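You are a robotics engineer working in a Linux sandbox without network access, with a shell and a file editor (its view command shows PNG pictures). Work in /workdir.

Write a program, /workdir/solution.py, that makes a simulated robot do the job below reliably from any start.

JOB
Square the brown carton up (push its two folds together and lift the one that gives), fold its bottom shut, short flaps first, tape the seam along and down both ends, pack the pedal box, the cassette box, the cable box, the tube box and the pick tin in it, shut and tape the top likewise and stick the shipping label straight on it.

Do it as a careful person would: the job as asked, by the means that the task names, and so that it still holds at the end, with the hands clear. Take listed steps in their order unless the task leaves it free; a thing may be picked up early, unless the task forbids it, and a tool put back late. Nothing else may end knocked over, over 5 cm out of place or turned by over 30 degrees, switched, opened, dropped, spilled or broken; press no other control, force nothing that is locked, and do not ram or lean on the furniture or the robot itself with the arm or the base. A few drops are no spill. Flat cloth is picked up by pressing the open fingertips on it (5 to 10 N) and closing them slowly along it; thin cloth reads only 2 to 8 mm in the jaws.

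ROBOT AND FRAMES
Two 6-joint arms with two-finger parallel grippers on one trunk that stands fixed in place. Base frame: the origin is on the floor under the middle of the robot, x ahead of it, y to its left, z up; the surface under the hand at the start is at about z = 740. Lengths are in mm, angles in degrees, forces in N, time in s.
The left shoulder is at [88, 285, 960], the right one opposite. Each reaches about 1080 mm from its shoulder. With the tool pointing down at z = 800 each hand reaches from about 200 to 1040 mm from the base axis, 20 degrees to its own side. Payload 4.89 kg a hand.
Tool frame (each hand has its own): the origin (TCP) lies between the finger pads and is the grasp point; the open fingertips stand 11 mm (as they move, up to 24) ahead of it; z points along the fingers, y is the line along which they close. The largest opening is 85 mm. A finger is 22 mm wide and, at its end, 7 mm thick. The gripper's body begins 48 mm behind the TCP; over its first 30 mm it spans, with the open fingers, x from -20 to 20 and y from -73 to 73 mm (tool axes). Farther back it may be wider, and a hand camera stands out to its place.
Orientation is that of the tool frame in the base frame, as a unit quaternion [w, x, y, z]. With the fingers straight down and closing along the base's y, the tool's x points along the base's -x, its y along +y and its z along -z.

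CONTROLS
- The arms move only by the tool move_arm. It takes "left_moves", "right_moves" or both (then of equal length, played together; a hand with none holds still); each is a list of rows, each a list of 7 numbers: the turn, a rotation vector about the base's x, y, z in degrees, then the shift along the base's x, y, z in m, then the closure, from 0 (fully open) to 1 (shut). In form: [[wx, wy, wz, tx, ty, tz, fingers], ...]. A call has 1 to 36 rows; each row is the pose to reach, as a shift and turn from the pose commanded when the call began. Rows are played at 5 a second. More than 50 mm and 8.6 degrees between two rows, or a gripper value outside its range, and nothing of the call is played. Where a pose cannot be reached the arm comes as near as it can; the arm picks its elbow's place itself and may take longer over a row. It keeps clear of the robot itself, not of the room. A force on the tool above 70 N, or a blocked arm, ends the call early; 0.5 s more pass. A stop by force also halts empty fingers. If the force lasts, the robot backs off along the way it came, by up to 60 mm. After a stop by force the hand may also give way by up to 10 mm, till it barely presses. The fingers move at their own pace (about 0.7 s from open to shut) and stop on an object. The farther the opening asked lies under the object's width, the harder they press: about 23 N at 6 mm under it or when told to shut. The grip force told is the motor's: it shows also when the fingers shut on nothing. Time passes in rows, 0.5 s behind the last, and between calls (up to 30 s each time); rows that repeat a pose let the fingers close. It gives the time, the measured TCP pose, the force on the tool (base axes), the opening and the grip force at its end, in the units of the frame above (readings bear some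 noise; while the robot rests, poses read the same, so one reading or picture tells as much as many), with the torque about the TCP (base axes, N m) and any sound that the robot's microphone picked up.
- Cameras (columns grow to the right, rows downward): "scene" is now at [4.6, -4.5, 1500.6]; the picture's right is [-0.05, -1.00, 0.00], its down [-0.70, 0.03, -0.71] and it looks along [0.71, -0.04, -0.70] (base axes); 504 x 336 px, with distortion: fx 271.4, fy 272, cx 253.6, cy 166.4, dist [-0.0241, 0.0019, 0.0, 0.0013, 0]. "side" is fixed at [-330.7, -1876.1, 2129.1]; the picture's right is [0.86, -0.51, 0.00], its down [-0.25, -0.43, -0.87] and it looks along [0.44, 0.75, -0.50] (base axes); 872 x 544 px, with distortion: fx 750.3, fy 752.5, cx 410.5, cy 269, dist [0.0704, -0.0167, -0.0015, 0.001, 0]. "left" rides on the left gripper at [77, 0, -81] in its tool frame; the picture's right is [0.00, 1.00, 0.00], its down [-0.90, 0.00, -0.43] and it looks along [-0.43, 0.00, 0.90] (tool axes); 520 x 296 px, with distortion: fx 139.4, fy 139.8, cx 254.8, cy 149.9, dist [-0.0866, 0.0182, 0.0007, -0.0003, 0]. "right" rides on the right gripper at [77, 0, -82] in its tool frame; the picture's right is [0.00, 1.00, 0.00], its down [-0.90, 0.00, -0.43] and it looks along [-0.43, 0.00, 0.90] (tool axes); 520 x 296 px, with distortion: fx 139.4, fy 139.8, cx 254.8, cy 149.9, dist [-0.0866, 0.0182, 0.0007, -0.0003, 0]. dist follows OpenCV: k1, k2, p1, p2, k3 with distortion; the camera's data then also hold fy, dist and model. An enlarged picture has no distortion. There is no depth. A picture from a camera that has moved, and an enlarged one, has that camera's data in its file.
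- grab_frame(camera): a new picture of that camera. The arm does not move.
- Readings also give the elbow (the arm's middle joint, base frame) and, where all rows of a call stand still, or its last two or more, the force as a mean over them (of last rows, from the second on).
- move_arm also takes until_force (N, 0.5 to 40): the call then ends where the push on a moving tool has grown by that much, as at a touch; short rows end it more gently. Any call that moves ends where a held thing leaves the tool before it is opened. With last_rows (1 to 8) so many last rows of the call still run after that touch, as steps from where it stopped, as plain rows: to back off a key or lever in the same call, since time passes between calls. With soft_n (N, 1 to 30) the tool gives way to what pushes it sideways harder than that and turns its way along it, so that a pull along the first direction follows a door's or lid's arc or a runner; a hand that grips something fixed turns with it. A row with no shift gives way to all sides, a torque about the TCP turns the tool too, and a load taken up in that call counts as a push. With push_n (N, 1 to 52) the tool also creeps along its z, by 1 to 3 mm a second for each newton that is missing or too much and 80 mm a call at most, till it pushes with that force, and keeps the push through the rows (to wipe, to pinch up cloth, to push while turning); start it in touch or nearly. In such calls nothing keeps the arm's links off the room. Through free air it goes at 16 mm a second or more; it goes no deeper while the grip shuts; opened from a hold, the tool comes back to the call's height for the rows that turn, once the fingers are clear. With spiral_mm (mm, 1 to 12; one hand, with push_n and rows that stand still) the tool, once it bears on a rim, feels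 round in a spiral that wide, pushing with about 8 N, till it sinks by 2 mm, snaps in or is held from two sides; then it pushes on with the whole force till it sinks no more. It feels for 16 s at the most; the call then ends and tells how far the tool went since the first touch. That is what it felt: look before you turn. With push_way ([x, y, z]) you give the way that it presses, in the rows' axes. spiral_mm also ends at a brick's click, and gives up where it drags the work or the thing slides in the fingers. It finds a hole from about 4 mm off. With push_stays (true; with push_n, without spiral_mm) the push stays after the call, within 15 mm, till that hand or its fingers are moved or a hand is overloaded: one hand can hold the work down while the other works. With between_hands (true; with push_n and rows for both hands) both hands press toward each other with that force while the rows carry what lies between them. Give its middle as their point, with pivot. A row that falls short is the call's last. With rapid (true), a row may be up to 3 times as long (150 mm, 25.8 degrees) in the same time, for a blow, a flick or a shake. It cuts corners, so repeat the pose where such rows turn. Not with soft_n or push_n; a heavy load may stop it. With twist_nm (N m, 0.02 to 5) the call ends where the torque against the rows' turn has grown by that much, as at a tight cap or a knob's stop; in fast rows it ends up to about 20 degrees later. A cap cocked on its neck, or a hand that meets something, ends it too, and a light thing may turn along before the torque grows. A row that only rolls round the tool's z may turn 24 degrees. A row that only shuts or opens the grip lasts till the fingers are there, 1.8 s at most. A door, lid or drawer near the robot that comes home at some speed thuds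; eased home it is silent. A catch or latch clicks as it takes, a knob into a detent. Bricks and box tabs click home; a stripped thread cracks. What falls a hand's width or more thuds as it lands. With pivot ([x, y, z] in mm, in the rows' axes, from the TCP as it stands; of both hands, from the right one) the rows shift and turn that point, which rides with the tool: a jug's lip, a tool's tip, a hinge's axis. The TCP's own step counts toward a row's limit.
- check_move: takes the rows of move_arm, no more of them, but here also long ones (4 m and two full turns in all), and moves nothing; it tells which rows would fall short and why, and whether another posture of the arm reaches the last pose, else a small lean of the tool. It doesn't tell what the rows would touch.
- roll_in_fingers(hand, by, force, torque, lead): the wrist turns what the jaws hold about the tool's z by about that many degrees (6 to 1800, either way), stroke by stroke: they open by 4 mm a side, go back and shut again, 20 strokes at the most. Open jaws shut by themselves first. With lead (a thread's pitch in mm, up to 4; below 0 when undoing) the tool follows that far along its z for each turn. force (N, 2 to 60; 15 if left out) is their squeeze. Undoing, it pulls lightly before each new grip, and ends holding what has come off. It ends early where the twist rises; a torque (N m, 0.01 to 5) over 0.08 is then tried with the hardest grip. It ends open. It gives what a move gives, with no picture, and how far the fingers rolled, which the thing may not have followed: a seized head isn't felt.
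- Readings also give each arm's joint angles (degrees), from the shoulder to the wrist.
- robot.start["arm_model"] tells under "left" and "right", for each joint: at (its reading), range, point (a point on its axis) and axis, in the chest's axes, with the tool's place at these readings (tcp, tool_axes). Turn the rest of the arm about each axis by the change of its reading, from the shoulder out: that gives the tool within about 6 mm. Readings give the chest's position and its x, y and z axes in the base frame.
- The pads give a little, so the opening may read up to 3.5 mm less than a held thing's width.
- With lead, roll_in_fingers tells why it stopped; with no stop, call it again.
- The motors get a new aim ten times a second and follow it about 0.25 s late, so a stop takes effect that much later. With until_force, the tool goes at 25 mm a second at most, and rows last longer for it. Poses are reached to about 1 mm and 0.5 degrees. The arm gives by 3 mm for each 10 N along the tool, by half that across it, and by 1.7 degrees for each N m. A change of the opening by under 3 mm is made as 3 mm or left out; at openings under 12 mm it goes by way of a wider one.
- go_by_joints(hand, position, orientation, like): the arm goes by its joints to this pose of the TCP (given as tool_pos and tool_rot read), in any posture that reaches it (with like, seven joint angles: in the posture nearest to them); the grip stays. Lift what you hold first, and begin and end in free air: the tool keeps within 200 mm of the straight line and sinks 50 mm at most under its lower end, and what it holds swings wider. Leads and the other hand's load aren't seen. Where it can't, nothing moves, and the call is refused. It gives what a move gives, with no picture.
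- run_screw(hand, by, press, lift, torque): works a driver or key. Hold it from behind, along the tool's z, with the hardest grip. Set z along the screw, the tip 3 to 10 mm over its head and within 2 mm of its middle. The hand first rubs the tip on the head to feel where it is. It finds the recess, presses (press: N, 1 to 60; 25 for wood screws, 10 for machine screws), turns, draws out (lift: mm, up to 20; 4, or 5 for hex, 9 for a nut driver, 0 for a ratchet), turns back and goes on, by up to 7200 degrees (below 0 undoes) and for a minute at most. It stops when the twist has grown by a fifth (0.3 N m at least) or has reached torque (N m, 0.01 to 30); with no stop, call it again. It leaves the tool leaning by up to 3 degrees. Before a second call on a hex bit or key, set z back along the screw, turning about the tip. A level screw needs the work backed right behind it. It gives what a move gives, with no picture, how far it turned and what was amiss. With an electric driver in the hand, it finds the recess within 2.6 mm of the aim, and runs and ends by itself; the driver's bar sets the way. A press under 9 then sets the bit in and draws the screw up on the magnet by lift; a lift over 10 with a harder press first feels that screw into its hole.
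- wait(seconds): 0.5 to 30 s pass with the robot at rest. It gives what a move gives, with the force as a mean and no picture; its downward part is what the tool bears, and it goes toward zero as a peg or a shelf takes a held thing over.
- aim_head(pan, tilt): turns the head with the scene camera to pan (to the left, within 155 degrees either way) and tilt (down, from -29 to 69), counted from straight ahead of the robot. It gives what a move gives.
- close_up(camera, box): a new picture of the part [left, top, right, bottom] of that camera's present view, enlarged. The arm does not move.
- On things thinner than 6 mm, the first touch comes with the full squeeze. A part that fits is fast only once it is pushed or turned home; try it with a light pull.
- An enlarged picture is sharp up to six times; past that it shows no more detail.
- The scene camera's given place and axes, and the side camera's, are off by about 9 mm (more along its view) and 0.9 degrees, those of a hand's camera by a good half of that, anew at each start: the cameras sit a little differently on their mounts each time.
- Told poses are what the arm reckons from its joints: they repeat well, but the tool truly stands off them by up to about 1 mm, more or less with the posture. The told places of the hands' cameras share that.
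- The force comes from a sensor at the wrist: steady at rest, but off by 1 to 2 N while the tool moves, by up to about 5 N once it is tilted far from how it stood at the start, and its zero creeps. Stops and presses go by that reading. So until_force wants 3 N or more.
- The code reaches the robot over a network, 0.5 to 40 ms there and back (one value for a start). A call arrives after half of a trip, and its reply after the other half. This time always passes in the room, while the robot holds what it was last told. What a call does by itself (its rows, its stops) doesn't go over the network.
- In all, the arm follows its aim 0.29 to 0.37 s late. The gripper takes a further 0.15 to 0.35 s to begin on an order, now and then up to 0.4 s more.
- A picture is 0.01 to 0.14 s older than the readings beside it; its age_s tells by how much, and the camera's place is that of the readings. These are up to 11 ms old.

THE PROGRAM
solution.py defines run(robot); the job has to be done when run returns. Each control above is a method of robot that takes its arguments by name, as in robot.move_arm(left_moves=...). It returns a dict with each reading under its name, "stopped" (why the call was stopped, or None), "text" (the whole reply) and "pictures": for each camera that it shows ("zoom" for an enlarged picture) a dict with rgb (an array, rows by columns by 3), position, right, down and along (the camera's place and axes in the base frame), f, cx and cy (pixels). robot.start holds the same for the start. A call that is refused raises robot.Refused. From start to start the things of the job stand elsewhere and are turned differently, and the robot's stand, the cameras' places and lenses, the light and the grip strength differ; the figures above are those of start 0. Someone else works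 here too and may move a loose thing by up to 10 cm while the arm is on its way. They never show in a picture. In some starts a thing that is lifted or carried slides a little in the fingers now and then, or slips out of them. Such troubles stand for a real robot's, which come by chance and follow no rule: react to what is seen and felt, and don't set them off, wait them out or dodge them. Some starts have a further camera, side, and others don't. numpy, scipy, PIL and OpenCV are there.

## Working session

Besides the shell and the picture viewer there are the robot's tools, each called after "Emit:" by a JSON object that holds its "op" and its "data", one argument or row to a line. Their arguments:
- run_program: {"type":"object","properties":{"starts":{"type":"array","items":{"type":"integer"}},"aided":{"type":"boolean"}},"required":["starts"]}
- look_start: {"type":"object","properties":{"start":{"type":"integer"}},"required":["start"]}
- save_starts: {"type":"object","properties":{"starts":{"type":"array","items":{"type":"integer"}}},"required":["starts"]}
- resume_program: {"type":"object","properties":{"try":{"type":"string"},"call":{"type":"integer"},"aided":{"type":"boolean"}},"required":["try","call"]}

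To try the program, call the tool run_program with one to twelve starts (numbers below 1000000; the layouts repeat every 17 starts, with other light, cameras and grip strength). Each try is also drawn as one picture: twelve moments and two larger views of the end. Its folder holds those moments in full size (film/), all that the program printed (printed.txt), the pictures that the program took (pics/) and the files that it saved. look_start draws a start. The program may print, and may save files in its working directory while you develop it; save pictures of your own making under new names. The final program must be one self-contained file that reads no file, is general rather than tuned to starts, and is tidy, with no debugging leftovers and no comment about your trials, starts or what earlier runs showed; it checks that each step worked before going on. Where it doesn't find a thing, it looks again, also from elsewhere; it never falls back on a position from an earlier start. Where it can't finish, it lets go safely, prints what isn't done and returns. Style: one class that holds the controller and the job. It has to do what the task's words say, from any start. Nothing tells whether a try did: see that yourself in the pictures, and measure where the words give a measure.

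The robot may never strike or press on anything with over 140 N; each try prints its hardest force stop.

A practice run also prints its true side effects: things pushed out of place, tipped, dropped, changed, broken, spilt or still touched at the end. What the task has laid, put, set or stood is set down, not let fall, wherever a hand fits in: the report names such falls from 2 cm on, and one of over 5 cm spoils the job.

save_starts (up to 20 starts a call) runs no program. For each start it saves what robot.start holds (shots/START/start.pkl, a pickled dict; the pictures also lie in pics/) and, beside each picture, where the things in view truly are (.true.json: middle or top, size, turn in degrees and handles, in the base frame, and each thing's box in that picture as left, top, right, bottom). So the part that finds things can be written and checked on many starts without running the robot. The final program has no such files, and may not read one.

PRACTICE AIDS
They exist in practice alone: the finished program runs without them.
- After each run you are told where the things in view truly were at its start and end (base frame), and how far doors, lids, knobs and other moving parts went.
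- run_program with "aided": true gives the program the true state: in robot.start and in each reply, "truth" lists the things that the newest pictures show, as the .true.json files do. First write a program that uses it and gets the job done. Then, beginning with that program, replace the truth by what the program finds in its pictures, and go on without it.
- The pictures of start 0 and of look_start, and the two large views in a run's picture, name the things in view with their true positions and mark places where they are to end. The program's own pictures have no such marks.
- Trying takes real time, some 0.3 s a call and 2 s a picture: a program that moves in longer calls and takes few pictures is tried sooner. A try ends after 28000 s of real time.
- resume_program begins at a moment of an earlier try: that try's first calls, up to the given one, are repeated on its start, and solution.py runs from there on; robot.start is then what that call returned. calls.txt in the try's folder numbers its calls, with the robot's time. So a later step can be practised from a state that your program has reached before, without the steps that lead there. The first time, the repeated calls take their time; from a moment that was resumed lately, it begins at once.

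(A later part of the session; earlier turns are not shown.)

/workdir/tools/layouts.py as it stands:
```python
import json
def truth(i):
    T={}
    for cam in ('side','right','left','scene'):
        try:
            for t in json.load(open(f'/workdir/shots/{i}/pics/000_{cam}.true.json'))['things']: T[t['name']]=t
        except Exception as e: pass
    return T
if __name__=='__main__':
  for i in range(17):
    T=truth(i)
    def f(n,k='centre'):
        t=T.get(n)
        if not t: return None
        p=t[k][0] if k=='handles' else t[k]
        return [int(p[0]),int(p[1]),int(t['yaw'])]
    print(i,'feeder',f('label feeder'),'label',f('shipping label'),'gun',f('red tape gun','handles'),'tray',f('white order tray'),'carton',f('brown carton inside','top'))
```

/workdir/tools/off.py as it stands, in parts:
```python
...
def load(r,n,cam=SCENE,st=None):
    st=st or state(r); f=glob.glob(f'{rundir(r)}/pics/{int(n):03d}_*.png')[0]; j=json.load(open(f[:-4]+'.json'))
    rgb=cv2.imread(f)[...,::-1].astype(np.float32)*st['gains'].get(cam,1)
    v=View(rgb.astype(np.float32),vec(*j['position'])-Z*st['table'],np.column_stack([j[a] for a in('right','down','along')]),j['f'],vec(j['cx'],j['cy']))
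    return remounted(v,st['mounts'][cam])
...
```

```bash
cd /workdir && grep -n -E "glance|DONE" runs/066_start43/notes.txt | sed -n '14,30p' | cut -c1-100; python3 -c "
import pickle; print(pickle.load(open('runs/066_start43/state1.pkl','rb'))['work_spot'])"; sed -n '84,88p' runs/066_start43/calls.txt; python3 tools/dry.py "[(0,w) for w in ((740,40),(740,-50),(670,40),(670,-50),(725,27),(705,60))]" 2>&1 | cut -c1-600
```

```text
15:[44] t=20 glance flat carton (770,98,-6.6) 1.00
16:[45] t=20 glance tape gun (692,-193,-5.9) 0.89
17:[46] t=20 glance label (836,-376,23.0) 0.98
18:[52] t=36 DONE 0 look the table over real 47 (wall 2.0)
19:[54] t=36 glance tape gun (693,-193,-5.6) 0.89
20:[55] t=36 glance label (837,-376,22.8) 0.98
21:[57] t=36 glance flat carton (771,98,-6.8) 0.99
22:[59] t=41 glance flat carton (772,98,-7.6) 0.53
23:[70] t=57 glance flat carton (716,82,-1.7) 0.98
24:[72] t=61 glance flat carton (714,82,-0.8) 0.97
28:[98] t=116 glance carton (725,27,49.9) 0.76
29:[98] t=116 DONE 1 square the carton up real 133 (wall 90.5)
30:[99] t=116 glance carton (725,27,49.8) 0.79
31:[101] t=121 glance carton (725,27,49.8) 0.77
32:[105] t=127 glance carton (731,21,48.1) 0.76
34:[106] t=127 glance carton (730,21,48.1) 0.75
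35:[110] t=138 glance carton (726,20,45.5) 0.72
Place(p=array([720.,  25.,   0.]), yaw=50.0)
84 95.4 s move_arm
85 96.5 s move_arm
86 97.5 s move_arm
87 98.4 s move_arm
88 99.3 s move_arm
0 [705. -15.] br 0 t 554 
     approach_carton/hover r reach -32; approach_carton/hover r j3 1; shut/fold_short_flaps r reach -17; shut/fold_short_flaps r j3 1; run_tape/roll armgap 11; lay_strip/run_tape armgap 33; run_tape/park armgap 37; stick_label r reach -16; stick_label r j3 -3
0 [705. -15.] br 0 t 558 
     square_up/overfold l reach -18; square_up/overfold l j3 -12; pack_item/stow l reach -39; pack_item/stow l j3 -17
0 [705. -15.] br 0 t 554 
     run_tape/roll armgap 6; lay_strip/run_tape armgap 27; run_tape/park armgap 30
0 [705. -15.] br 0 t 556 
     
0 [705. -15.] br 0 t 555 
     approach_carton/hover r reach -9; approach_carton/hover r j3 -2; run_tape/roll armgap 20; lay_strip/run_tape armgap 40; run_tape/park armgap 45
0 [705. -15.] br 0 t 555 
     approach_carton/hover r reach -11; approach_carton/hover r j3 0; run_tape/roll armgap -8; run_tape/roll gap -8; lay_strip/run_tape armgap 13; run_tape/park armgap 19
```

```bash
cd /workdir && wc -l src/* dev.py tools/* && cat src/1_head.py
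```

```text
  597 src/1_head.py
  313 src/2_robot.py
  615 src/3_job.py
   78 dev.py
    2 tools/build.sh
   86 tools/dry.py
    8 tools/ed.py
    4 tools/last.sh
   17 tools/layouts.py
   17 tools/mont.py
   26 tools/off.py
 1763 total
"""Erect, tape, pack and label a carton with two arms.

Lengths are in mm, angles in degrees and forces in N. Heights count from the table top. The carton's
own frame has its origin on the table under its middle, x across the carton (away from the robot)
and y along its seam.
"""
import re
from collections import namedtuple
from contextlib import suppress
from itertools import combinations, permutations, product

import cv2
import numpy as np
from scipy.ndimage import distance_transform_edt, map_coordinates
from scipy.optimize import least_squares
from scipy.spatial.transform import Rotation

X, Y, Z = np.eye(3)
LEFT, RIGHT, SCENE = "left", "right", "scene"
FLAT, CARTON, GUN, LABEL = "flat carton", "carton", "tape gun", "label"
SIDE = {LEFT: 1, RIGHT: -1}
SHOULDER = {LEFT: np.array([60.0, 420.0, 0.0]), RIGHT: np.array([60.0, -420.0, 0.0])}
WRIST_BACK, WRIST_ASIDE = 242.0, 134.0  # the wrist, from the TCP and from the arm's plane
OPEN, SHUT = 85.0, 0.0
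TRAVEL = 300.0  # the height at which the hands pass over everything
MIDDLE = np.array([730.0, 0.0, 0.0])  # of the part of the table that the arms reach

TRAY_FLOOR, LABEL_LEVEL, LABEL_SIZE = 4.0, 75.0, (160.0, 70.0, 0.0)

HALF_LENGTH, HALF_WIDTH, CARD, FLAP = 114.0, 78.0, 4.0, 75.0
FLAT_HALF_LENGTH, FLAT_HALF_WIDTH, SLOT_PLACE = 184.0, 126.0, 36.0
LYING, BOTTOM_UP, UPRIGHT = 78.0, 126.0, 52.5  # heights of the walls' middle
HINGE, LID = 47.0, 53.0  # the short flaps' hinges and the shut top, over the walls' middle
WORK_YAW = 50.0  # the carton's heading at which both arms reach all of its faces

# The tape gun's frame: origin in the handle, x toward the nose, z up as it lies on the table.
GUN_LEVEL = 29.0
GUN_HUB, GUN_ROLLER = np.array([123.0, 27.0, 28.0]), np.array([233.0, -33.0, 0.0])

# Ranges of hue, each with its least saturation, once the wood is balanced to WOOD.
WOOD = np.array([182.0, 145.0, 103.0])
COLOURS = {"purple": [(245, 310, 0.2)], "teal": [(150, 205, 0.2)], "red": [(335, 369, 0.42)],
           "orange": [(9, 21, 0.5), (21, 31, 0.68)], "yellow": [(38, 44, 0.55), (44, 66, 0.3)]}

# along: the item's middle along the carton; lean: the hand's lean that keeps it off the end wall;
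# on: the height that the item is set down on; depth: how far the fingers reach down its sides.
Item = namedtuple("Item", "name colour size along lean on depth")
ITEMS = [Item("pedal box", "purple", (110, 55, 40), 63, 15, 8, 28),
         Item("cassette box", "teal", (112, 36, 72), -84, -18, 8, 25),
         Item("cable box", "orange", (90, 50, 30), 66, 15, 48, 18),
         Item("tube box", "red", (85, 36, 36), -13, 0, 4, 14),
         Item("pick tin", "yellow", (57, 40, 22), -13, 0, 40, 16)]

Pose = namedtuple("Pose", "p R opening", defaults=(None, None, None))  # None: stays as it is
Place = namedtuple("Place", "p yaw")
Found = namedtuple("Found", "place fit")
Sight = namedtuple("Sight", "spot span least_fit hand first")  # how to look for a thing, and at which y first
Load = namedtuple("Load", "name rest")  # a thing in the fingers, and the hand's pose that sets it back
Hold = namedtuple("Hold", "x y yaw level pitch gap")  # the carton between the two hands
View = namedtuple("View", "rgb origin axes f centre")


# ---------------------------------------------------------------------------------------- geometry

def vec(*values):
    return np.array(values, float)


def sin(angle):
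    return np.sin(np.radians(angle))


def cos(angle):
    return np.cos(np.radians(angle))


def wrap(angle, period=360):
    return (angle + period / 2) % period - period / 2


def rot(axis, angle):
    return Rotation.from_rotvec(axis * np.radians(angle)).as_matrix()


def rotvec(R):
    return np.degrees(Rotation.from_matrix(R).as_rotvec())


def turned(vector):
    return Rotation.from_rotvec(np.radians(vector)).as_matrix()


def down(yaw=0.0):
    """Fingers straight down; at yaw 0 they close along y and the camera is on the robot's side."""
    return rot(Z, yaw) @ np.diag([-1.0, 1.0, -1.0])


def at(place, points):
    """Points of a thing's own frame in the base frame."""
    return place.p + np.asarray(points, float) @ rot(Z, place.yaw).T


def shifted(pose, shift):
    return pose._replace(p=pose.p + shift)


def placed(frame, pose):
    """A pose given in a thing's own frame, in the base frame."""
    if frame is None:
        return pose
    return Pose(None if pose.p is None else at(frame, pose.p),
                None if pose.R is None else rot(Z, frame.yaw) @ pose.R, pose.opening)


def completed(pose, before):
    return Pose(*(old if new is None else new for new, old in zip(pose, before)))


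def distance(a, b):
    return np.linalg.norm(a.p - b.p)


def angle_between(a, b):
    return np.linalg.norm(rotvec(b.R @ a.R.T))


def between(a, b, share):
    return Pose(a.p + (b.p - a.p) * share, turned(rotvec(b.R @ a.R.T) * share) @ a.R,
                a.opening + (b.opening - a.opening) * share)


def same_place(a, b):
    return distance(a, b) < 7 and abs(wrap(a.yaw - b.yaw, 180)) < 4


def reachable(hand, point, height):
    """A point at this height over another, drawn toward the shoulder as far as a raised hand needs it."""
    away = (point - SHOULDER[hand]) * vec(1, 1, 0)
    return SHOULDER[hand] + away * min(1.0, 780 / np.linalg.norm(away)) + Z * height


def search_areas(first):
    """Points all over the table, beginning at some y."""
    offsets = [vec(x, y, 0) for x in (0, -120, 120) for y in range(-500, 501, 250)]
    return [MIDDLE + offset for offset in sorted(offsets, key=lambda offset: np.linalg.norm(offset - Y * first))]


def tip_reach(opening):
    """How far the fingertips stand ahead of the TCP."""
    return np.sqrt(57.5 ** 2 - (opening / 2 - 5.7) ** 2) - 33


def tips_at(point, R, opening=0.0, offset=(0.0, 0.0)):
    """The pose with the middle of the fingertips, or a spot beside it, at a point."""
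    return Pose(point - R @ vec(*offset, tip_reach(opening)), R, opening)


def touching(point, normal, R, opening=0.0):
    """The pose whose foremost fingertip corner lies in the plane through the point."""
    foremost = 11 * abs(normal @ R[:, 0]) + (opening / 2 + 7) * abs(normal @ R[:, 1])
    return tips_at(point - normal * foremost, R, opening)


def block(size, middle=(0, 0, 0)):
    return np.array(list(product((-0.5, 0.5), repeat=3))) * size + middle


def line(start, end, spacing=4.0):
    start, end = vec(*start), vec(*end)
    return np.linspace(start, end, max(2, int(np.linalg.norm(end - start) / spacing)))


def outline(half_x, half_y, spacing):
    corners = [(half_x, half_y, 0), (-half_x, half_y, 0), (-half_x, -half_y, 0), (half_x, -half_y, 0)]
    return np.vstack([line(corners[i - 1], corners[i], spacing) for i in range(4)])


def climb(score, start, steps, halvings=4):
    """The nearest peak of a score, by a pattern search."""
    best, steps = vec(*start), vec(*steps)
    top = score(best)
    for _ in range(halvings + 1):
        for _ in range(30):
            trials = [best + sign * step for step in np.diag(steps) for sign in (1, -1)]
            scores = [score(trial) for trial in trials]
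            if max(scores) <= top:
                break
            best, top = trials[int(np.argmax(scores))], max(scores)
        steps = steps / 2
    return best, top


# ------------------------------------------------------------------ poses in the carton's own frame

def on_fold(hand, y, z, lean=15.0):
    """Shut fingers that lean outward, with their inner edge at a fold of the flat carton."""
    return tips_at(vec(0, SIDE[hand] * y, z), rot(X, -SIDE[hand] * lean) @ down(), SHUT, (0, -7 * SIDE[hand]))


def on_end_wall(hand, level, pitch, gap):
    """Open fingertips on an end wall; at pitch 0 the hand comes from above, at -90 from the robot."""
    R = rot(Y, pitch) @ rot(X, -30 * SIDE[hand]) @ down(-90 * SIDE[hand])
    return tips_at(vec(0, SIDE[hand] * gap, level), R, OPEN, (-11, 0))


def holding(hand, hold):
    """A hand's pose in a hold on the carton, in the base frame."""
    return placed(Place(vec(hold.x, hold.y, 0), hold.yaw), on_end_wall(hand, hold.level, hold.pitch, hold.gap))


def on_flap(hinge, outward, angle, radius):
    """A point on the outer face of a flap that is folded in by an angle, and the way into that face."""
    inward = -outward * cos(angle) - Z * sin(angle)
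    return hinge + (Z * cos(angle) - outward * sin(angle)) * radius - inward * CARD, inward


def rolling_on_flap(hinge, outward, angle, radius, R, opening, depth):
    """Fingertips that roll on a flap from one corner to the other as it folds, and so do not drag the carton."""
    point, inward = on_flap(hinge, outward, angle, radius)
    along = Z * cos(angle) - outward * sin(angle)
    roll = 11 * np.sign(R[:, 2] @ along) * (1 - abs(R[:, 2] @ inward))
    return touching(point - along * roll + inward * depth, inward, R, opening)


def on_seam(top, height, opening=40):
    """Two fingertips, one on each long flap."""
    return tips_at(vec(0, 40, top + height), rot(X, -25) @ down(-90), opening, (11, 0))


def beside_seam(top, height):
    """Spread fingers on the far long flap, clear of the tape gun's way."""
    return touching(vec(52, 45, top + height), -Z, rot(Z, 20) @ rot(Y, 55) @ down(), 65)


def gun_grip():
    """The hand on the tape gun's handle, in the gun's frame; pitched so that the handle bears on the palm."""
    return Pose(vec(45, 0, 2), rot(Y, -48) @ down(180))


def wrist_slack(gun):
    """How far the gun points to the right of the arm that takes it; near zero the wrist is at its stop."""
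    grip = placed(gun, gun_grip())
    x, y, _ = grip.p - grip.R[:, 2] * WRIST_BACK - SHOULDER[RIGHT]
    return wrap(np.degrees(np.arctan2(y, x) - np.arcsin(WRIST_ASIDE / np.hypot(x, y))) - gun.yaw)


def within_wrist_range(gun):
    """The gun's place, turned about its head as far as the wrist needs it."""
    places = (Place(at(gun, X * 180) - rot(Z, gun.yaw - turn) @ X * 180, gun.yaw - turn) for turn in range(180))
    return next(place for place in places if wrist_slack(place) > 14)


def with_roller_at(grip, y, z, lean):
    """The hand that has the gun's roller over the seam, its handle leaning the way that the tape runs."""
    axes = rot(X, -lean) @ np.column_stack([-Z, -Y, -X])
    return Pose(vec(0, y, z) + axes @ (grip.p - GUN_ROLLER), axes @ grip.R)


def pinching(heading, pitch):
    """Fingers that point along a heading, pitched down, and close on a level sheet."""
    return rot(Z, heading) @ rot(Y, pitch) @ np.column_stack([Y, Z, X])


# ---------------------------------------------------------------------------------------- pictures

def remounted(view, error):
    """The view from a camera that sits off its told place by a shift and a turn."""
    return view._replace(origin=view.origin + view.axes @ error[:3], axes=view.axes @ turned(error[3:]))


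def project(view, points):
    local = (np.asarray(points, float) - view.origin) @ view.axes
    return view.centre + view.f * local[..., :2] / np.maximum(local[..., 2:], 1.0)


def on_level(view, pixels, level):
    """Where the rays of some pixels meet a height."""
    flat = (np.asarray(pixels, float) - view.centre) / view.f
    rays = np.concatenate([flat, np.ones_like(flat[..., :1])], -1) @ view.axes.T
    return view.origin + rays * (level - view.origin[2]) / rays[..., 2:]


def sample(view, image, points):
    """The values of an image that belongs to the view, at a list or a grid of points."""
    pixels = project(view, points).astype(np.float32)
    values = cv2.remap(image, pixels[None] if pixels.ndim == 2 else pixels, None, cv2.INTER_LINEAR)
    return values[0] if pixels.ndim == 2 else values


def grid(half_x, half_y, spacing):
    """Level points with an odd number of rows (along x) and columns (along y)."""
    x, y = (np.arange(-round(half / spacing), round(half / spacing) + 1) * spacing for half in (half_x, half_y))
    return np.stack(np.broadcast_arrays(x[:, None], y, 0.0), -1)


def blur(image, sigma):
    return cv2.GaussianBlur(image, (0, 0), sigma)


def morph(mask, operation, size):
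    kernel = cv2.getStructuringElement(cv2.MORPH_ELLIPSE, (size, size))
    return cv2.morphologyEx(mask.astype(np.uint8), operation, kernel) > 0


def hsv(rgb):
    return np.moveaxis(cv2.cvtColor(blur(rgb, 0.7), cv2.COLOR_RGB2HSV), -1, 0)


def coloured(rgb, colour):
    hue, saturation, value = hsv(rgb)
    if colour == "white":
        return (saturation < 0.26) & (value > 100)
    if colour == "wood":
        return (hue > 18) & (hue < 43) & (saturation > 0.26) & (saturation < 0.68) & (value > 45)
    return (value > 28) & np.any([((hue - low) % 360 < high - low) & (saturation > least)
                                  for low, high, least in COLOURS[colour]], 0)


def blobs(mask, count):
    """The largest patches of a mask that lie wholly in the picture, with the print on them filled in."""
    mask = morph(morph(mask, cv2.MORPH_OPEN, 2), cv2.MORPH_CLOSE, 5)
    contours = cv2.findContours(mask.astype(np.uint8), cv2.RETR_EXTERNAL, cv2.CHAIN_APPROX_SIMPLE)[0]
    whole = [contour for contour in contours if np.all((contour > 1) & (contour < vec(*mask.shape[::-1]) - 2))]
    largest = sorted(whole, key=cv2.contourArea, reverse=True)[:count]
    return [cv2.drawContours(np.zeros(mask.shape, np.uint8), [contour], 0, 1, -1) > 0
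            for contour in largest if cv2.contourArea(contour) > 60]


def silhouette(view, solids):
    canvas = np.zeros(view.rgb.shape[:2], np.uint8)
    for corners in solids:
        pixels = np.clip(project(view, corners) * 16, -3e4, 3e4).astype(np.int32)
        cv2.fillConvexPoly(canvas, cv2.convexHull(pixels), 1, cv2.LINE_8, 4)
    return canvas > 0


def fit_solids(view, mask, hidden, solids, starts):
    """The place at which convex solids cover a mask best, and the share that they have in common."""
    seen, level = ~hidden | mask, starts[0].p[2]

    def overlap(state):
        place = Place(vec(state[0], state[1], level), state[2])
        shape = silhouette(view, [at(place, solid) for solid in solids])
        return np.count_nonzero(shape & mask) / np.count_nonzero(shape & seen | mask)

    rough = [climb(overlap, (*start.p[:2], start.yaw), (8, 8, 10), 0) for start in starts]
    state, fit = climb(overlap, max(rough, key=lambda result: result[1])[0], (4, 4, 4))
    return Found(Place(vec(state[0], state[1], level), state[2]), fit)


def middle_of(view, mask, level):
    return on_level(view, np.argwhere(mask).mean(0)[::-1], level)


def spot_block(view, colour, size, floor):
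    """The block of this colour and size that stands on the floor."""
    hidden = hsv(view.rgb)[2] < 28
    if colour != "white":
        for other in COLOURS.keys() - {colour}:
            hidden |= morph(coloured(view.rgb, other), cv2.MORPH_CLOSE, 7)
    found = []
    for mask in blobs(coloured(view.rgb, colour), 5):
        middle = middle_of(view, mask, floor + size[2] / 2)
        starts = [Place(middle, yaw) for yaw in (-60, -15, 30, 75)]
        if 0.4 < mask.sum() / (1 + silhouette(view, [middle + block(size)]).sum()) < 2:
            place, fit = fit_solids(view, mask, hidden, [block(size)], starts)
            found.append(Found(Place(place.p, wrap(place.yaw, 180)), fit))
    return max(found, key=lambda one: one.fit, default=None)


def spot_item(view, item, gun):
    """An item that stands on the tray: by its colour, then more exactly by its edges. The gun is passed over."""
    view = view._replace(rgb=view.rgb * ~silhouette(view, [at(gun, block((310, 130, 60), (94, 17, 0)))])[..., None])
    found = spot_block(view, item.colour, item.size, TRAY_FLOOR)
    return found and found._replace(place=spot_box(view, found.place, item.size, 6, 3).place)


def fit_gun(view, patches, start, axes=np.eye(3), origin=0.0):
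    """Fit the tape gun's red hub and handle to red patches, in the level plane of these axes of the gun."""
    hub = GUN_HUB + [(35 * cos(angle), 35 * sin(angle), 0) for angle in range(0, 360, 20)]
    solids = [(solid - origin) @ axes for solid in (hub, block((133, 19, 28), (8, -1, 0)))]
    shape = silhouette(view, [at(start, solid) for solid in solids])
    mask = np.any([patch for patch in patches if np.any(patch & shape)], 0)
    if np.sum(mask) <= 0.25 * shape.sum():
        return Found(start, 0.0)
    _, saturation, value = hsv(view.rgb)
    hidden = (value < 60) | (saturation < 0.26) | coloured(view.rgb, "teal")
    return fit_solids(view, mask, hidden, solids, [start])


def spot_gun(view, last):
    """The tape gun on the table; where it was last, a hand may hide part of it."""
    patches, starts = blobs(coloured(view.rgb, "red"), 6), [last] if last else []
    for hub, handle in permutations(patches, 2):
        grip = middle_of(view, handle, GUN_LEVEL)
        x, y, _ = middle_of(view, hub, GUN_LEVEL + GUN_HUB[2]) - grip
        if abs(np.hypot(x, y) - np.hypot(*GUN_HUB[:2])) < 30:
            starts.append(Place(grip, np.degrees(np.arctan2(y, x) - np.arctan2(GUN_HUB[1], GUN_HUB[0]))))
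    return max((fit_gun(view, patches, start) for start in starts), key=lambda one: one.fit, default=None)


def grip_on_gun(view, hand):
    """The hand's grip on the tape gun as its own camera shows it: the gun may have slid between the pads."""
    grip, pads = gun_grip(), rot(X, 90)
    gun = hand.R @ grip.R.T
    view = view._replace(origin=((view.origin - hand.p) @ gun + grip.p - GUN_HUB) @ pads,
                         axes=(gun @ pads).T @ view.axes)
    slid, fit = fit_gun(view, blobs(coloured(view.rgb, "red"), 6), Place(vec(0, 0, 0), 0), pads, GUN_HUB)
    if fit < 0.6 or np.linalg.norm(slid.p) < 8:
        return grip
    back = rot(Y, slid.yaw)
    return Pose(GUN_HUB + back @ (grip.p - GUN_HUB - pads @ slid.p), back @ grip.R)


def spot_flat_carton(view, around):
    """The flat carton, by its outline: card is paler in colour than the wood around it.

    Its y points to the side of the two slots in its upper layer, and its bottom flaps to its -x.
    """
    level, spacing = 11.0, 4.0
    red, green, blue = np.moveaxis(np.log(blur(view.rgb, 1.0) + 4), -1, 0)
    pallor = 2 * (green - red) + blue - green
    brown = morph(coloured(view.rgb, "wood"), cv2.MORPH_OPEN, 5)
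    weight = brown.astype(np.float32)
    pallor = np.where(brown, pallor - blur(pallor * weight, 30) / (blur(weight, 30) + 1e-3), 0).clip(-0.1, 0.1)
    rim = outline(FLAT_HALF_WIDTH, FLAT_HALF_LENGTH, spacing)
    outward = np.sign(rim) * (np.abs(rim) >= (FLAT_HALF_WIDTH, FLAT_HALF_LENGTH, 1))

    points = vec(*around[:2], level) + grid(460, 460, spacing)
    plan, best = blur(sample(view, pallor, points), 1.2), (-np.inf, None)
    for yaw in range(0, 180, 3):
        kernel = np.zeros((125, 125), np.float32)
        for sign in (1, -1):
            cells = np.round((rim - outward * 9 * sign) @ rot(Z, yaw).T / spacing).astype(int) + 62
            np.add.at(kernel, (cells[:, 0], cells[:, 1]), sign)
        response = cv2.filter2D(plan, -1, kernel, borderType=cv2.BORDER_CONSTANT)[60:-60, 60:-60]
        if response.max() > best[0]:
            best = response.max(), (*points[60:-60, 60:-60].reshape(-1, 3)[response.argmax()][:2], yaw)
    pallor[~brown] = -0.1

    def contrast(state, width):
        place = Place(vec(*state[:2], level), state[2])
        return np.mean([sample(view, pallor, at(place, rim - outward * gap))
                        - sample(view, pallor, at(place, rim + outward * gap)) for gap in range(1, width, 2)], 0)

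    state, _ = climb(lambda trial: contrast(trial, 6).sum(), best[1], (3, 3, 1.5))
    steps = contrast(state, 12) > 0.03
    fit = min(steps[(outward @ side) > 0].mean() for side in (X, Y, -X, -Y))

    grey = np.log(view.rgb.mean(2) + 8)
    dark = cv2.morphologyEx(blur(grey, 0.6), cv2.MORPH_BLACKHAT, np.ones((9, 9)))
    slots = np.vstack([grid(30, 8, 1) + vec(x, SLOT_PLACE, 0) for x in (-88, 88)])
    depths = [sample(view, dark, at(Place(vec(*state[:2], level), state[2] + flip), slots)).max(1).mean()
              for flip in (0, 180)]
    place = Place(vec(*state[:2], 0), wrap(state[2] + 180 * np.argmax(depths)))
    return Found(place, fit if max(depths) > 1.5 * min(depths) else 0.0)


def facing_edges(view, place, size):
    """Short runs of four points along those edges of a box that the camera can see."""
    eye, half, runs = (view.origin - place.p) @ rot(Z, place.yaw), vec(*size) / 2, []
    for a, b in combinations(block(size), 2):
        if np.count_nonzero(a != b) == 1 and np.any((a == b) & (eye * np.sign(a) > half)):
            runs.append(np.linspace(a, b, 4 * max(1, int(np.linalg.norm(b - a) / 18)) + 2)[1:-1].reshape(-1, 4, 3))
    return np.vstack(runs)


def spot_box(view, near, size, reach, swing):
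    """A box within some reach and swing of a place, by the edges that it shows."""
    red, green, blue = np.moveaxis(np.log(view.rgb + 8), -1, 0)
    look, runs = np.dstack([green, 2 * (red - green), blue - green]), facing_edges(view, near, size)

    def edge_meter(sigma):
        smooth = blur(look, sigma) * sigma / 8
        slopes = [cv2.Sobel(smooth, -1, *order) for order in ((1, 0), (0, 1))]

        def meter(states):
            turns = Rotation.from_rotvec(np.radians(states[:, 2:]) * Z).as_matrix()
            middles = np.column_stack([states[:, :2], np.full(len(states), near.p[2])])
            points = runs.reshape(-1, 3) @ turns.transpose(0, 2, 1) + middles[:, None]
            pixels = project(view, points).reshape(len(states), -1, 4, 2)
            along = pixels[:, :, -1] - pixels[:, :, 0]
            along /= np.linalg.norm(along, axis=-1, keepdims=True)
            dx, dy = (sample(view, slope, points).reshape(len(states), -1, 4, 3) for slope in slopes)
            across = dx.mean(2) * along[..., 1:] - dy.mean(2) * along[..., :1]
            return np.linalg.norm(across, axis=-1) / (np.sqrt((dx ** 2 + dy ** 2).sum(-1)).mean(-1) + 0.03)

        return meter

    shifts, swings = np.arange(-reach, reach + 1, 6.0), np.arange(-swing, swing + 1, 3.0)
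    states = np.array(list(product(shifts, shifts, swings))) + (*near.p[:2], near.yaw)
    rough, fine = edge_meter(3.0), edge_meter(1.0)
    scores = np.concatenate([rough(part).mean(1) for part in np.array_split(states, len(states) // 2000 + 1)])
    state, _ = max((climb(lambda trial: fine(trial[None]).mean(), start, (2, 2, 1))
                    for start in states[np.argsort(-scores)[:5]]), key=lambda result: result[1])
    return Found(Place(vec(*state[:2], near.p[2]), state[2]), np.mean(fine(state[None]) > 0.3))


def match_patch(anchor, view, patch, half_size):
    """Where another view shows a level patch of the anchor view, or None."""
    spacing, search = 0.7, 45

    def detail(source, margin):
        plan = sample(source, source.rgb.mean(2), at(patch, grid(*(vec(*half_size) + margin), spacing)))
        return blur(plan, 1.0) - blur(plan, 7.0)

    plan, pattern = detail(view, search), detail(anchor, 0)
    energy, strength = cv2.matchTemplate(plan ** 2, np.ones_like(pattern), cv2.TM_CCORR), np.sum(pattern ** 2)
    response = cv2.matchTemplate(plan, pattern, cv2.TM_CCORR) / np.sqrt((energy + 0.02 * strength) * strength)
    _, peak, _, (column, row) = cv2.minMaxLoc(response)
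    if peak < 0.5 or not (0 < row < response.shape[0] - 1 and 0 < column < response.shape[1] - 1):
        return None
    fine = [(before - after) / (2 * (before + after - 2 * peak))
            for before, _, after in (response[row - 1:row + 2, column], response[row, column - 1:column + 2])]
    shift = (vec(row, column) + fine - (vec(*response.shape) - 1) / 2) * spacing
    return at(patch, (*shift, 0))


def tape_cover(view, carton, start, end):
    """The share of a line on the carton that looks unlike the bare card to either side of it."""
    look, way = np.log(blur(view.rgb, 1.5) + 4), line(start, end)
    tape, card = (np.mean([sample(view, look, at(carton, way + X * x)) for x in offsets], 0)
                  for offsets in ((-10, 10), (-48, 48)))
    return np.mean(np.linalg.norm(tape - card, axis=1) > 0.07)


def mount_errors(marks, anchors, views):
    """The cameras' shifts and turns that bring their views of the marks together, or None."""
    errors = {camera: np.zeros(6) for camera in (SCENE, LEFT, RIGHT)}
    trust = np.outer((1, 1.6, 1.6), (0.06, 0.06, 0.025, 0.6, 0.6, 0.6)).ravel()

    def misfits(values):
        trial = dict(zip(errors, values.reshape(3, 6)))
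        gaps = [on_level(remounted(anchors[hand], trial[SCENE]), anchor_pixel, level)
                - on_level(remounted(view, trial[hand]), pixel, level)
                for hand, anchor_pixel, view, pixel, level in matches]
        return np.concatenate([gap[:2] for gap in gaps] + [values * trust])

    for loss in ("soft_l1", "cauchy", "cauchy"):
        matches = []
        for hand in SIDE:
            anchor = remounted(anchors[hand], errors[SCENE])
            for (patch, half_size), view in product(marks[hand], views[hand]):
                pixel, level = project(anchors[hand], patch.p), patch.p[2]
                mounted = remounted(view, errors[hand])
                point = match_patch(anchor, mounted, patch._replace(p=on_level(anchor, pixel, level)), half_size)
                if point is not None:
                    matches.append((hand, pixel, view, project(mounted, point), level))
        solution = least_squares(misfits, np.concatenate(list(errors.values())), loss=loss)
        errors = dict(zip(errors, solution.x.reshape(3, 6)))
    close = np.linalg.norm(solution.fun[:-18].reshape(-1, 2), axis=1) < 0.8
    agreeing = [match[0] for match, good in zip(matches, close) if good]
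    return errors if agreeing.count(LEFT) >= 5 and agreeing.count(RIGHT) >= 3 else None


def room_around(view, mask, discs):
    """A function that gives how far points on the table are from a mask and from some discs."""
    spacing, points = 5.0, MIDDLE + grid(400, 500, 5.0)
    taken = sample(view, morph(mask, cv2.MORPH_OPEN, 3).astype(np.float32), points) > 0.5
    for middle, radius in discs:
        taken |= np.linalg.norm((points - middle)[..., :2], axis=-1) < radius
    room = spacing * (distance_transform_edt(~taken) - distance_transform_edt(taken))
    return lambda spots: map_coordinates(room, (np.atleast_2d(spots) - points[0, 0]).T[:2] / spacing,
                                         order=1, mode="nearest")


def front_edge(view):
    """Where the bright table top ends toward the robot."""
    points = vec(560, 0, 0) + grid(190, 250, 2.0)
    profile = np.median(sample(view, view.rgb.mean(2), points), 1)
    steps = np.correlate(profile, np.repeat((-1, 1), 10), "valid")
    return points[np.argmax(steps) + 10, 0, 0]


def cramped(room, needed):
    return np.mean(np.maximum(needed - room, 0) ** 2)


def sliding_route(start, goal, crowding):
    """Places, at most 10 degrees apart, by which the flat carton gets to the goal with most room."""
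    routes, shortest = [], wrap(goal.yaw - start.yaw)
    for turn in (shortest, shortest - 360 * np.sign(shortest)):
        count = int(max(abs(turn) / 10, distance(start, goal) / 40)) + 1
        route, total = [start], 0.0
        for index in range(1, count):
            yaw = start.yaw + turn * index / count
            straight = route[-1].p + (goal.p - route[-1].p) / (count + 1 - index)

            def cost(state):
                middle = vec(*state, 0)
                return crowding(Place(middle, yaw)) + np.sum(((middle - straight) / 12) ** 2)

            state, score = climb(lambda trial: -cost(trial), straight[:2], (16, 16), 2)
            route.append(Place(vec(*state, 0), yaw))
            total += 10 - score
        routes.append((total, route[1:] + [Place(goal.p, start.yaw + turn)]))
    return min(routes, key=lambda option: option[0])[1]
```

```bash
cd /workdir && cat src/2_robot.py
```

```text
class CartonPacker:
    """The controller of both arms, and the job. Whatever goes wrong is raised as a RuntimeError."""

    def __init__(self, robot):
        self.robot, self.state, self.heard = robot, robot.start, ""
        self.table = 740.0
        self.aim = {hand: self.pose(hand) for hand in SIDE}
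        self.loads, self.hold = {}, None
        self.lenses, self.gains = {}, {}
        self.mounts = {camera: np.zeros(6) for camera in (SCENE, LEFT, RIGHT)}
        self.places, self.work_spot, self.gun_home = {}, None, None
        self.level, self.height = 0.0, 0.0  # of the standing carton: its walls' middle and their top
        self.sights = {item.name: Sight(lambda view, _, item=item: spot_item(view, item, self.places[GUN]),
                                        300, 0.72, LEFT, 450) for item in ITEMS}
        self.sights.update({
            LABEL: Sight(lambda view, _: spot_block(view, "white", LABEL_SIZE, LABEL_LEVEL), 340, 0.75, RIGHT, -450),
            GUN: Sight(lambda view, _: spot_gun(view, self.places.get(GUN)), 560, 0.6, RIGHT, -300),
            FLAT: Sight(spot_flat_carton, 620, 0.4, RIGHT, 0),
            CARTON: Sight(self.spot_carton, 560, 0.5, RIGHT, 0)})

    # -------------------------------------------------------------------------------------- motion

    def call(self, control, **arguments):
        try:
            reply = getattr(self.robot, control)(**arguments)
        except self.robot.Refused as refusal:
            raise RuntimeError(f"{control} was refused: {refusal}") from refusal
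        if "left_tool_pos" in reply:
            self.state = reply
        self.heard += " ".join(row for row in reply["text"].splitlines() if "heard" in row)
        return reply

    def pose(self, hand):
        w, x, y, z = self.state[hand + "_tool_rot"]
        return Pose(vec(*self.state[hand + "_tool_pos"]) - Z * self.table,
                    Rotation.from_quat([x, y, z, w]).as_matrix(), self.state[hand + "_grip_width"])

    def force(self, hand):
        return vec(*self.state[hand + "_wrist_force"])

    def settle(self, *hands):
        """Count the next moves from where the hands are."""
        for hand in hands:
            self.aim[hand] = self.pose(hand)._replace(opening=self.aim[hand].opening)

    def rows(self, hand, poses):
        p, R, _ = self.aim[hand]
        return [[*rotvec(pose.R @ R.T).tolist(), *((pose.p - p) / 1000).tolist(),
                 float(np.clip(1 - pose.opening / OPEN, 0, 1))] for pose in poses]

    def move(self, left=(), right=(), frame=None, step=45.0, turn=8.0, **guard):
        """Take the hands through their way points, pair by pair. False if a guarded move met something."""
        ways = {hand: [placed(frame, pose) for pose in way] for hand, way in ((LEFT, left), (RIGHT, right)) if way}
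        paths = {hand: [self.aim[hand]] for hand in ways}
        for index in range(max(map(len, ways.values()))):
            legs = {hand: (paths[hand][-1], completed(way[min(index, len(way) - 1)], paths[hand][-1]))
                    for hand, way in ways.items()}
            count = int(np.ceil(max(max(distance(*leg) / step, angle_between(*leg) / turn, 1)
                                    for leg in legs.values()) - 1e-6))
            for hand, leg in legs.items():
                paths[hand] += [between(*leg, (row + 1) / count) for row in range(count)]
        for first in range(1, max(map(len, paths.values())), 36):
            stopped = self.send({hand: path[first:first + 36] for hand, path in paths.items()}, guard)
            if stopped and "left the tool" in stopped:
                hand = LEFT if "left hand" in stopped else RIGHT
                if hand in self.loads:
                    raise RuntimeError(f"the {self.loads.pop(hand).name} slipped out of the fingers")
                # Fingers that only rested on something have come off it.
                row = first + int(re.search(r"row (\d+)", stopped)[1]) - 1
                return self.move(**{hand: path[row:] for hand, path in paths.items()}, step=step, turn=turn, **guard)
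            if stopped and guard:
                return False
            if stopped:
                raise RuntimeError(stopped)
        return True

    def send(self, paths, guard):
        """One call of move_arm; gives why it was stopped, if it was."""
        rows = {hand + "_moves": self.rows(hand, path) for hand, path in paths.items()}
        stopped = self.call("move_arm", **rows, **guard)["stopped"]
        self.aim.update({hand: path[-1] for hand, path in paths.items()})
        if stopped:
            # A stop also relaxes a resting hand that presses on something.
            resting = {hand: self.aim[hand] for hand in SIDE.keys() - paths}
            self.settle(LEFT, RIGHT)
            for hand, aim in resting.items():
                if distance(self.aim[hand], aim) > 3:
                    self.call("move_arm", **{hand + "_moves": self.rows(hand, [aim])})
                    self.aim[hand] = aim
        for hand in paths:
            if distance(self.pose(hand), self.aim[hand]) > 15 or angle_between(self.pose(hand), self.aim[hand]) > 6:
                self.settle(*paths)
                raise RuntimeError(f"the {hand} arm does not reach")
        return stopped

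    def go(self, hand, *way, **options):
        return self.move(**{hand: way}, **options)

    def off(self, hand, shift):
        """The hand's present aim, shifted."""
        return shifted(self.aim[hand], shift)

    def grip(self, opening, *hands):
        self.move(**{hand: [Pose(opening=opening)] * 4 for hand in hands})

    def let_go(self, hand, opening):
        self.loads.pop(hand, None)
        self.grip(opening, hand)

    def bear(self, hand, direction, force, unloaded, stiffness, travel):
        """Shift the hand along a direction until it pushes with about that force; gives the shift."""
        shift = 0.0
        for _ in range(4):
            missing = force - (unloaded - self.force(hand)) @ direction
            change = np.clip(shift + missing / stiffness, -travel, travel) - shift
            if abs(missing) < 0.15 * force or abs(change) < 0.3:
                break
            self.go(hand, self.off(hand, direction * change), Pose())
            shift += change
        return shift

    def park(self, *hands):
        """Up, and out of the scene camera's way."""
        ways = {}
        for hand in hands:
            p, R, _ = self.aim[hand]
            high, roll = reachable(hand, p, max(p[2], TRAVEL - 40)), self.state[hand + "_joint angles"][-1]
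            unwinding = [Pose(R=R @ rot(Z, -roll / 2))] if abs(roll) > 130 else []
            ways[hand] = [Pose(p + Z * min(80, high[2] - p[2])), Pose(high), *unwinding,
                          Pose(vec(600, 560 * SIDE[hand], TRAVEL + 30), down()), Pose()]
        self.move(**ways)
        self.settle(*hands)

    def put_back(self, hand):
        """Set what the hand carries down where it was taken from."""
        rest = self.loads[hand].rest
        self.go(hand, self.off(hand, Z * np.clip(TRAVEL + 100 - self.aim[hand].p[2], 0, 130)),
                Pose(reachable(hand, rest.p, TRAVEL + 30)), Pose(rest.p + Z * 200, rest.R), Pose(rest.p + Z * 60))
        self.go(hand, Pose(rest.p - Z * 15), step=5, until_force=4)
        self.let_go(hand, rest.opening)
        self.go(hand, self.off(hand, Z * 100))

    def release(self, *hands):
        """Set down whatever these hands hold, and take them clear."""
        if self.hold:
            apart, self.hold = rot(Z, self.hold.yaw) @ Y, None
            self.move(**{hand: [self.off(hand, -Z * 35)] for hand in SIDE}, step=8, until_force=6)
            self.move(**{hand: [self.off(hand, apart * 30 * SIDE[hand])] for hand in SIDE}, step=6)
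        for hand in hands:
            if hand in self.loads:
                with suppress(RuntimeError):
                    self.put_back(hand)
            else:
                self.grip(min(OPEN, self.pose(hand).opening + 16), hand)
        self.park(*hands)

    def attempt(self, step, *arguments, tries=3, hands=(LEFT, RIGHT)):
        """Do a step; if it fails, take the hands clear and do it again."""
        for _ in range(tries - 1):
            try:
                return step(*arguments)
            except RuntimeError as trouble:
                print(f"Trying again: {trouble}.")
                self.release(*hands)
        return step(*arguments)

    # ------------------------------------------------------------------------------------- looking

    def view_of(self, picture):
        return View(picture["rgb"].astype(np.float32), vec(*picture["position"]) - Z * self.table,
                    np.column_stack([picture[axis] for axis in ("right", "down", "along")]),
                    picture["f"], vec(picture["cx"], picture["cy"]))

    def look(self, camera, point, span):
        """A close-up about so wide around a point, in balanced colours."""
        if camera != SCENE or camera not in self.lenses:
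            self.lenses[camera] = self.view_of(self.call("grab_frame", camera=camera)["pictures"][camera])
        whole = remounted(self.lenses[camera], self.mounts[camera])
        size = vec(*whole.rgb.shape[1::-1])
        half = size / 2 * min(1.0, whole.f * span / max(1.0, (point - whole.origin) @ whole.axes[:, 2]) / size[0])
        middle = np.clip(project(whole, point), half, size - half)
        box = [round(edge) for edge in (*(middle - half), *(middle + half))]
        view = self.view_of(self.call("close_up", camera=camera, box=box)["pictures"]["zoom"])
        wood = view.rgb[coloured(view.rgb, "wood")]
        if camera not in self.gains and len(wood) > 5000:
            self.gains[camera] = (WOOD / np.median(wood, 0)).astype(np.float32)
        return remounted(view._replace(rgb=view.rgb * self.gains.get(camera, 1)), self.mounts[camera])

    def glance(self, name, camera=SCENE, point=None, width=0):
        """One look for a thing, by default where it was last; its place or None."""
        spot, span, least_fit, _, _ = self.sights[name]
        point = self.places[name].p if point is None else point
        found = spot(self.look(camera, point, max(width, span)), point)
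        if found and width > span:
            found = spot(self.look(camera, found.place.p, span), found.place.p)
        return found.place if found and found.fit > least_fit else None

    def find(self, name):
        """Look for a thing where it was last, then all over the table, then with a hand's camera."""
        _, _, _, hand, first = self.sights[name]
        last = [self.places[name].p] if name in self.places else []
        points = last + search_areas(first)
        looks = [(SCENE, point, 0) for point in last] + [(SCENE, point, 700) for point in points]
        for camera, point, width in looks + [(hand, point, 700) for point in points[:4]]:
            if camera == hand:
                self.park(hand)
                self.go(hand, Pose(reachable(hand, point, TRAVEL + 30), opening=OPEN), Pose())
            place = self.glance(name, camera, point, width)
            if place:
                self.places[name] = place
                return place
        raise RuntimeError(f"the {name} is nowhere to be seen")

    def recheck(self, name):
        """A look past the hands; gives the thing's known place, unless it is seen to have moved."""
        seen = self.glance(name)
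        if seen and not same_place(seen, self.places[name]):
            self.places[name] = seen
        return self.places[name]

    def approach(self, name, hover, *hands):
        """Bring hands near a thing that has just been found, anew if it is moved meanwhile; gives its place."""
        for _ in range(4):
            place = self.places[name]
            hover(place)
            seen = self.glance(name)
            if seen and same_place(seen, place):
                return place
            self.park(*hands)
            if same_place(self.find(name), place):
                hover(self.places[name])
                return self.places[name]
        raise RuntimeError(f"the {name} does not stay in its place")

    def spot_carton(self, view, point):
        """The erected carton, as high as it stands now."""
        near = Place(vec(*point[:2], self.height / 2), self.places[CARTON].yaw)
        size = (2 * HALF_WIDTH, 2 * HALF_LENGTH, self.height)
        found = spot_box(view, near, size, 24, 6)
        if found.fit < 0.75:
            elsewhere = spot_box(view, near, size, 114, 30)
            found = elsewhere if elsewhere.fit > found.fit + 0.1 else found
        return found._replace(place=Place(vec(*found.place.p[:2], 0), found.place.yaw))

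    def survey(self):
        """Get the cameras and the table's height right."""
        self.park(LEFT, RIGHT)
        self.call("aim_head", pan=0, tilt=46)
        self.look(SCENE, MIDDLE, 900)
        self.find(GUN)
        self.calibrate()
        if abs(self.feel_table()) > 3:
            self.calibrate()

    def feel_table(self):
        """Correct the table's height by a light touch beside the flat carton; gives the correction."""
        carton, (room, _, edge) = self.find(FLAT), self.map_table()
        spots = at(carton, outline(FLAT_HALF_WIDTH + 40, FLAT_HALF_LENGTH + 40, 10))
        stretch = np.min([np.linalg.norm(spots - shoulder, axis=1) for shoulder in SHOULDER.values()], 0)
        spots = spots[(spots[:, 0] > edge + 30) & (stretch < 860)]
        spot = spots[np.argmax(np.minimum(room(spots), 90) - np.linalg.norm(spots - MIDDLE, axis=1) / 3)]
        hand = LEFT if spot[1] > 0 else RIGHT
        self.go(hand, tips_at(reachable(hand, spot, 200), down()), tips_at(spot + Z * 60, down()), Pose())
        unloaded = self.force(hand)
        if self.go(hand, tips_at(spot - Z * 40, down()), step=10, until_force=4):
            raise RuntimeError("the table was not felt")
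        self.bear(hand, -Z, 5, unloaded, 1.5, 8)
        correction = self.pose(hand).p[2] - tip_reach(SHUT)
        self.park(hand)
        self.table += correction
        self.settle(LEFT, RIGHT)
        self.lenses.clear()
        return correction

    def map_table(self):
        """How far points are from all things but the carton, and from the tall ones; the table's front edge."""
        gun, label = self.find(GUN), self.find(LABEL)
        discs = [(at(gun, (x, 0, 0)), 14) for x in range(-55, 80, 15)]
        discs += [(at(gun, GUN_HUB), 55), (at(gun, GUN_ROLLER), 20), (label.p, 85)]
        view = self.look(SCENE, MIDDLE, 1100)
        tall = np.any([coloured(view.rgb, colour) for colour in COLOURS], 0)
        return (room_around(view, tall | coloured(view.rgb, "white"), discs), room_around(view, tall, discs),
                front_edge(view))

    def landmarks(self):
        """Printed level patches for each hand's camera, as the scene camera sees them."""
        label = self.find(LABEL)
        return {LEFT: [(shifted(self.find(item.name), Z * item.size[2] / 2), vec(*item.size[:2]) / 2 - 3)
                       for item in ITEMS],
                RIGHT: [(Place(at(label, (x, 0, 0)), label.yaw), vec(30, 40)) for x in (-35, 35)]}

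    def calibrate(self):
        """Find how the cameras sit on their mounts, by comparing their views of the same print."""
        self.mounts = {camera: np.zeros(6) for camera in self.mounts}
        marks, spans = self.landmarks(), {LEFT: 400, RIGHT: 300}
        middles = {hand: np.mean([patch.p for patch, _ in marks[hand]], 0) for hand in SIDE}
        anchors = {hand: self.look(SCENE, middles[hand], spans[hand]) for hand in SIDE}
        views = {hand: [] for hand in SIDE}
        for yaw, height, aside in ((-90, 220, 60), (0, 170, 0), (90, 120, -30)):
            self.move(**{hand: [Pose(reachable(hand, middle - down(yaw) @ vec(50, aside, 0), middle[2] + height),
                                     down(yaw), OPEN), Pose()] for hand, middle in middles.items()})
            for hand in SIDE:
                views[hand].append(self.look(hand, middles[hand], spans[hand] * (height + 100) / 280))
        self.park(LEFT, RIGHT)
        again = self.landmarks()
        if any(distance(old[0], new[0]) > 6 for hand in SIDE for old, new in zip(marks[hand], again[hand])):
            raise RuntimeError("something was moved while the cameras were compared")
        mounts = mount_errors(marks, anchors, views)
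        if not mounts:
            raise RuntimeError("the cameras do not agree")
        self.mounts = mounts
```

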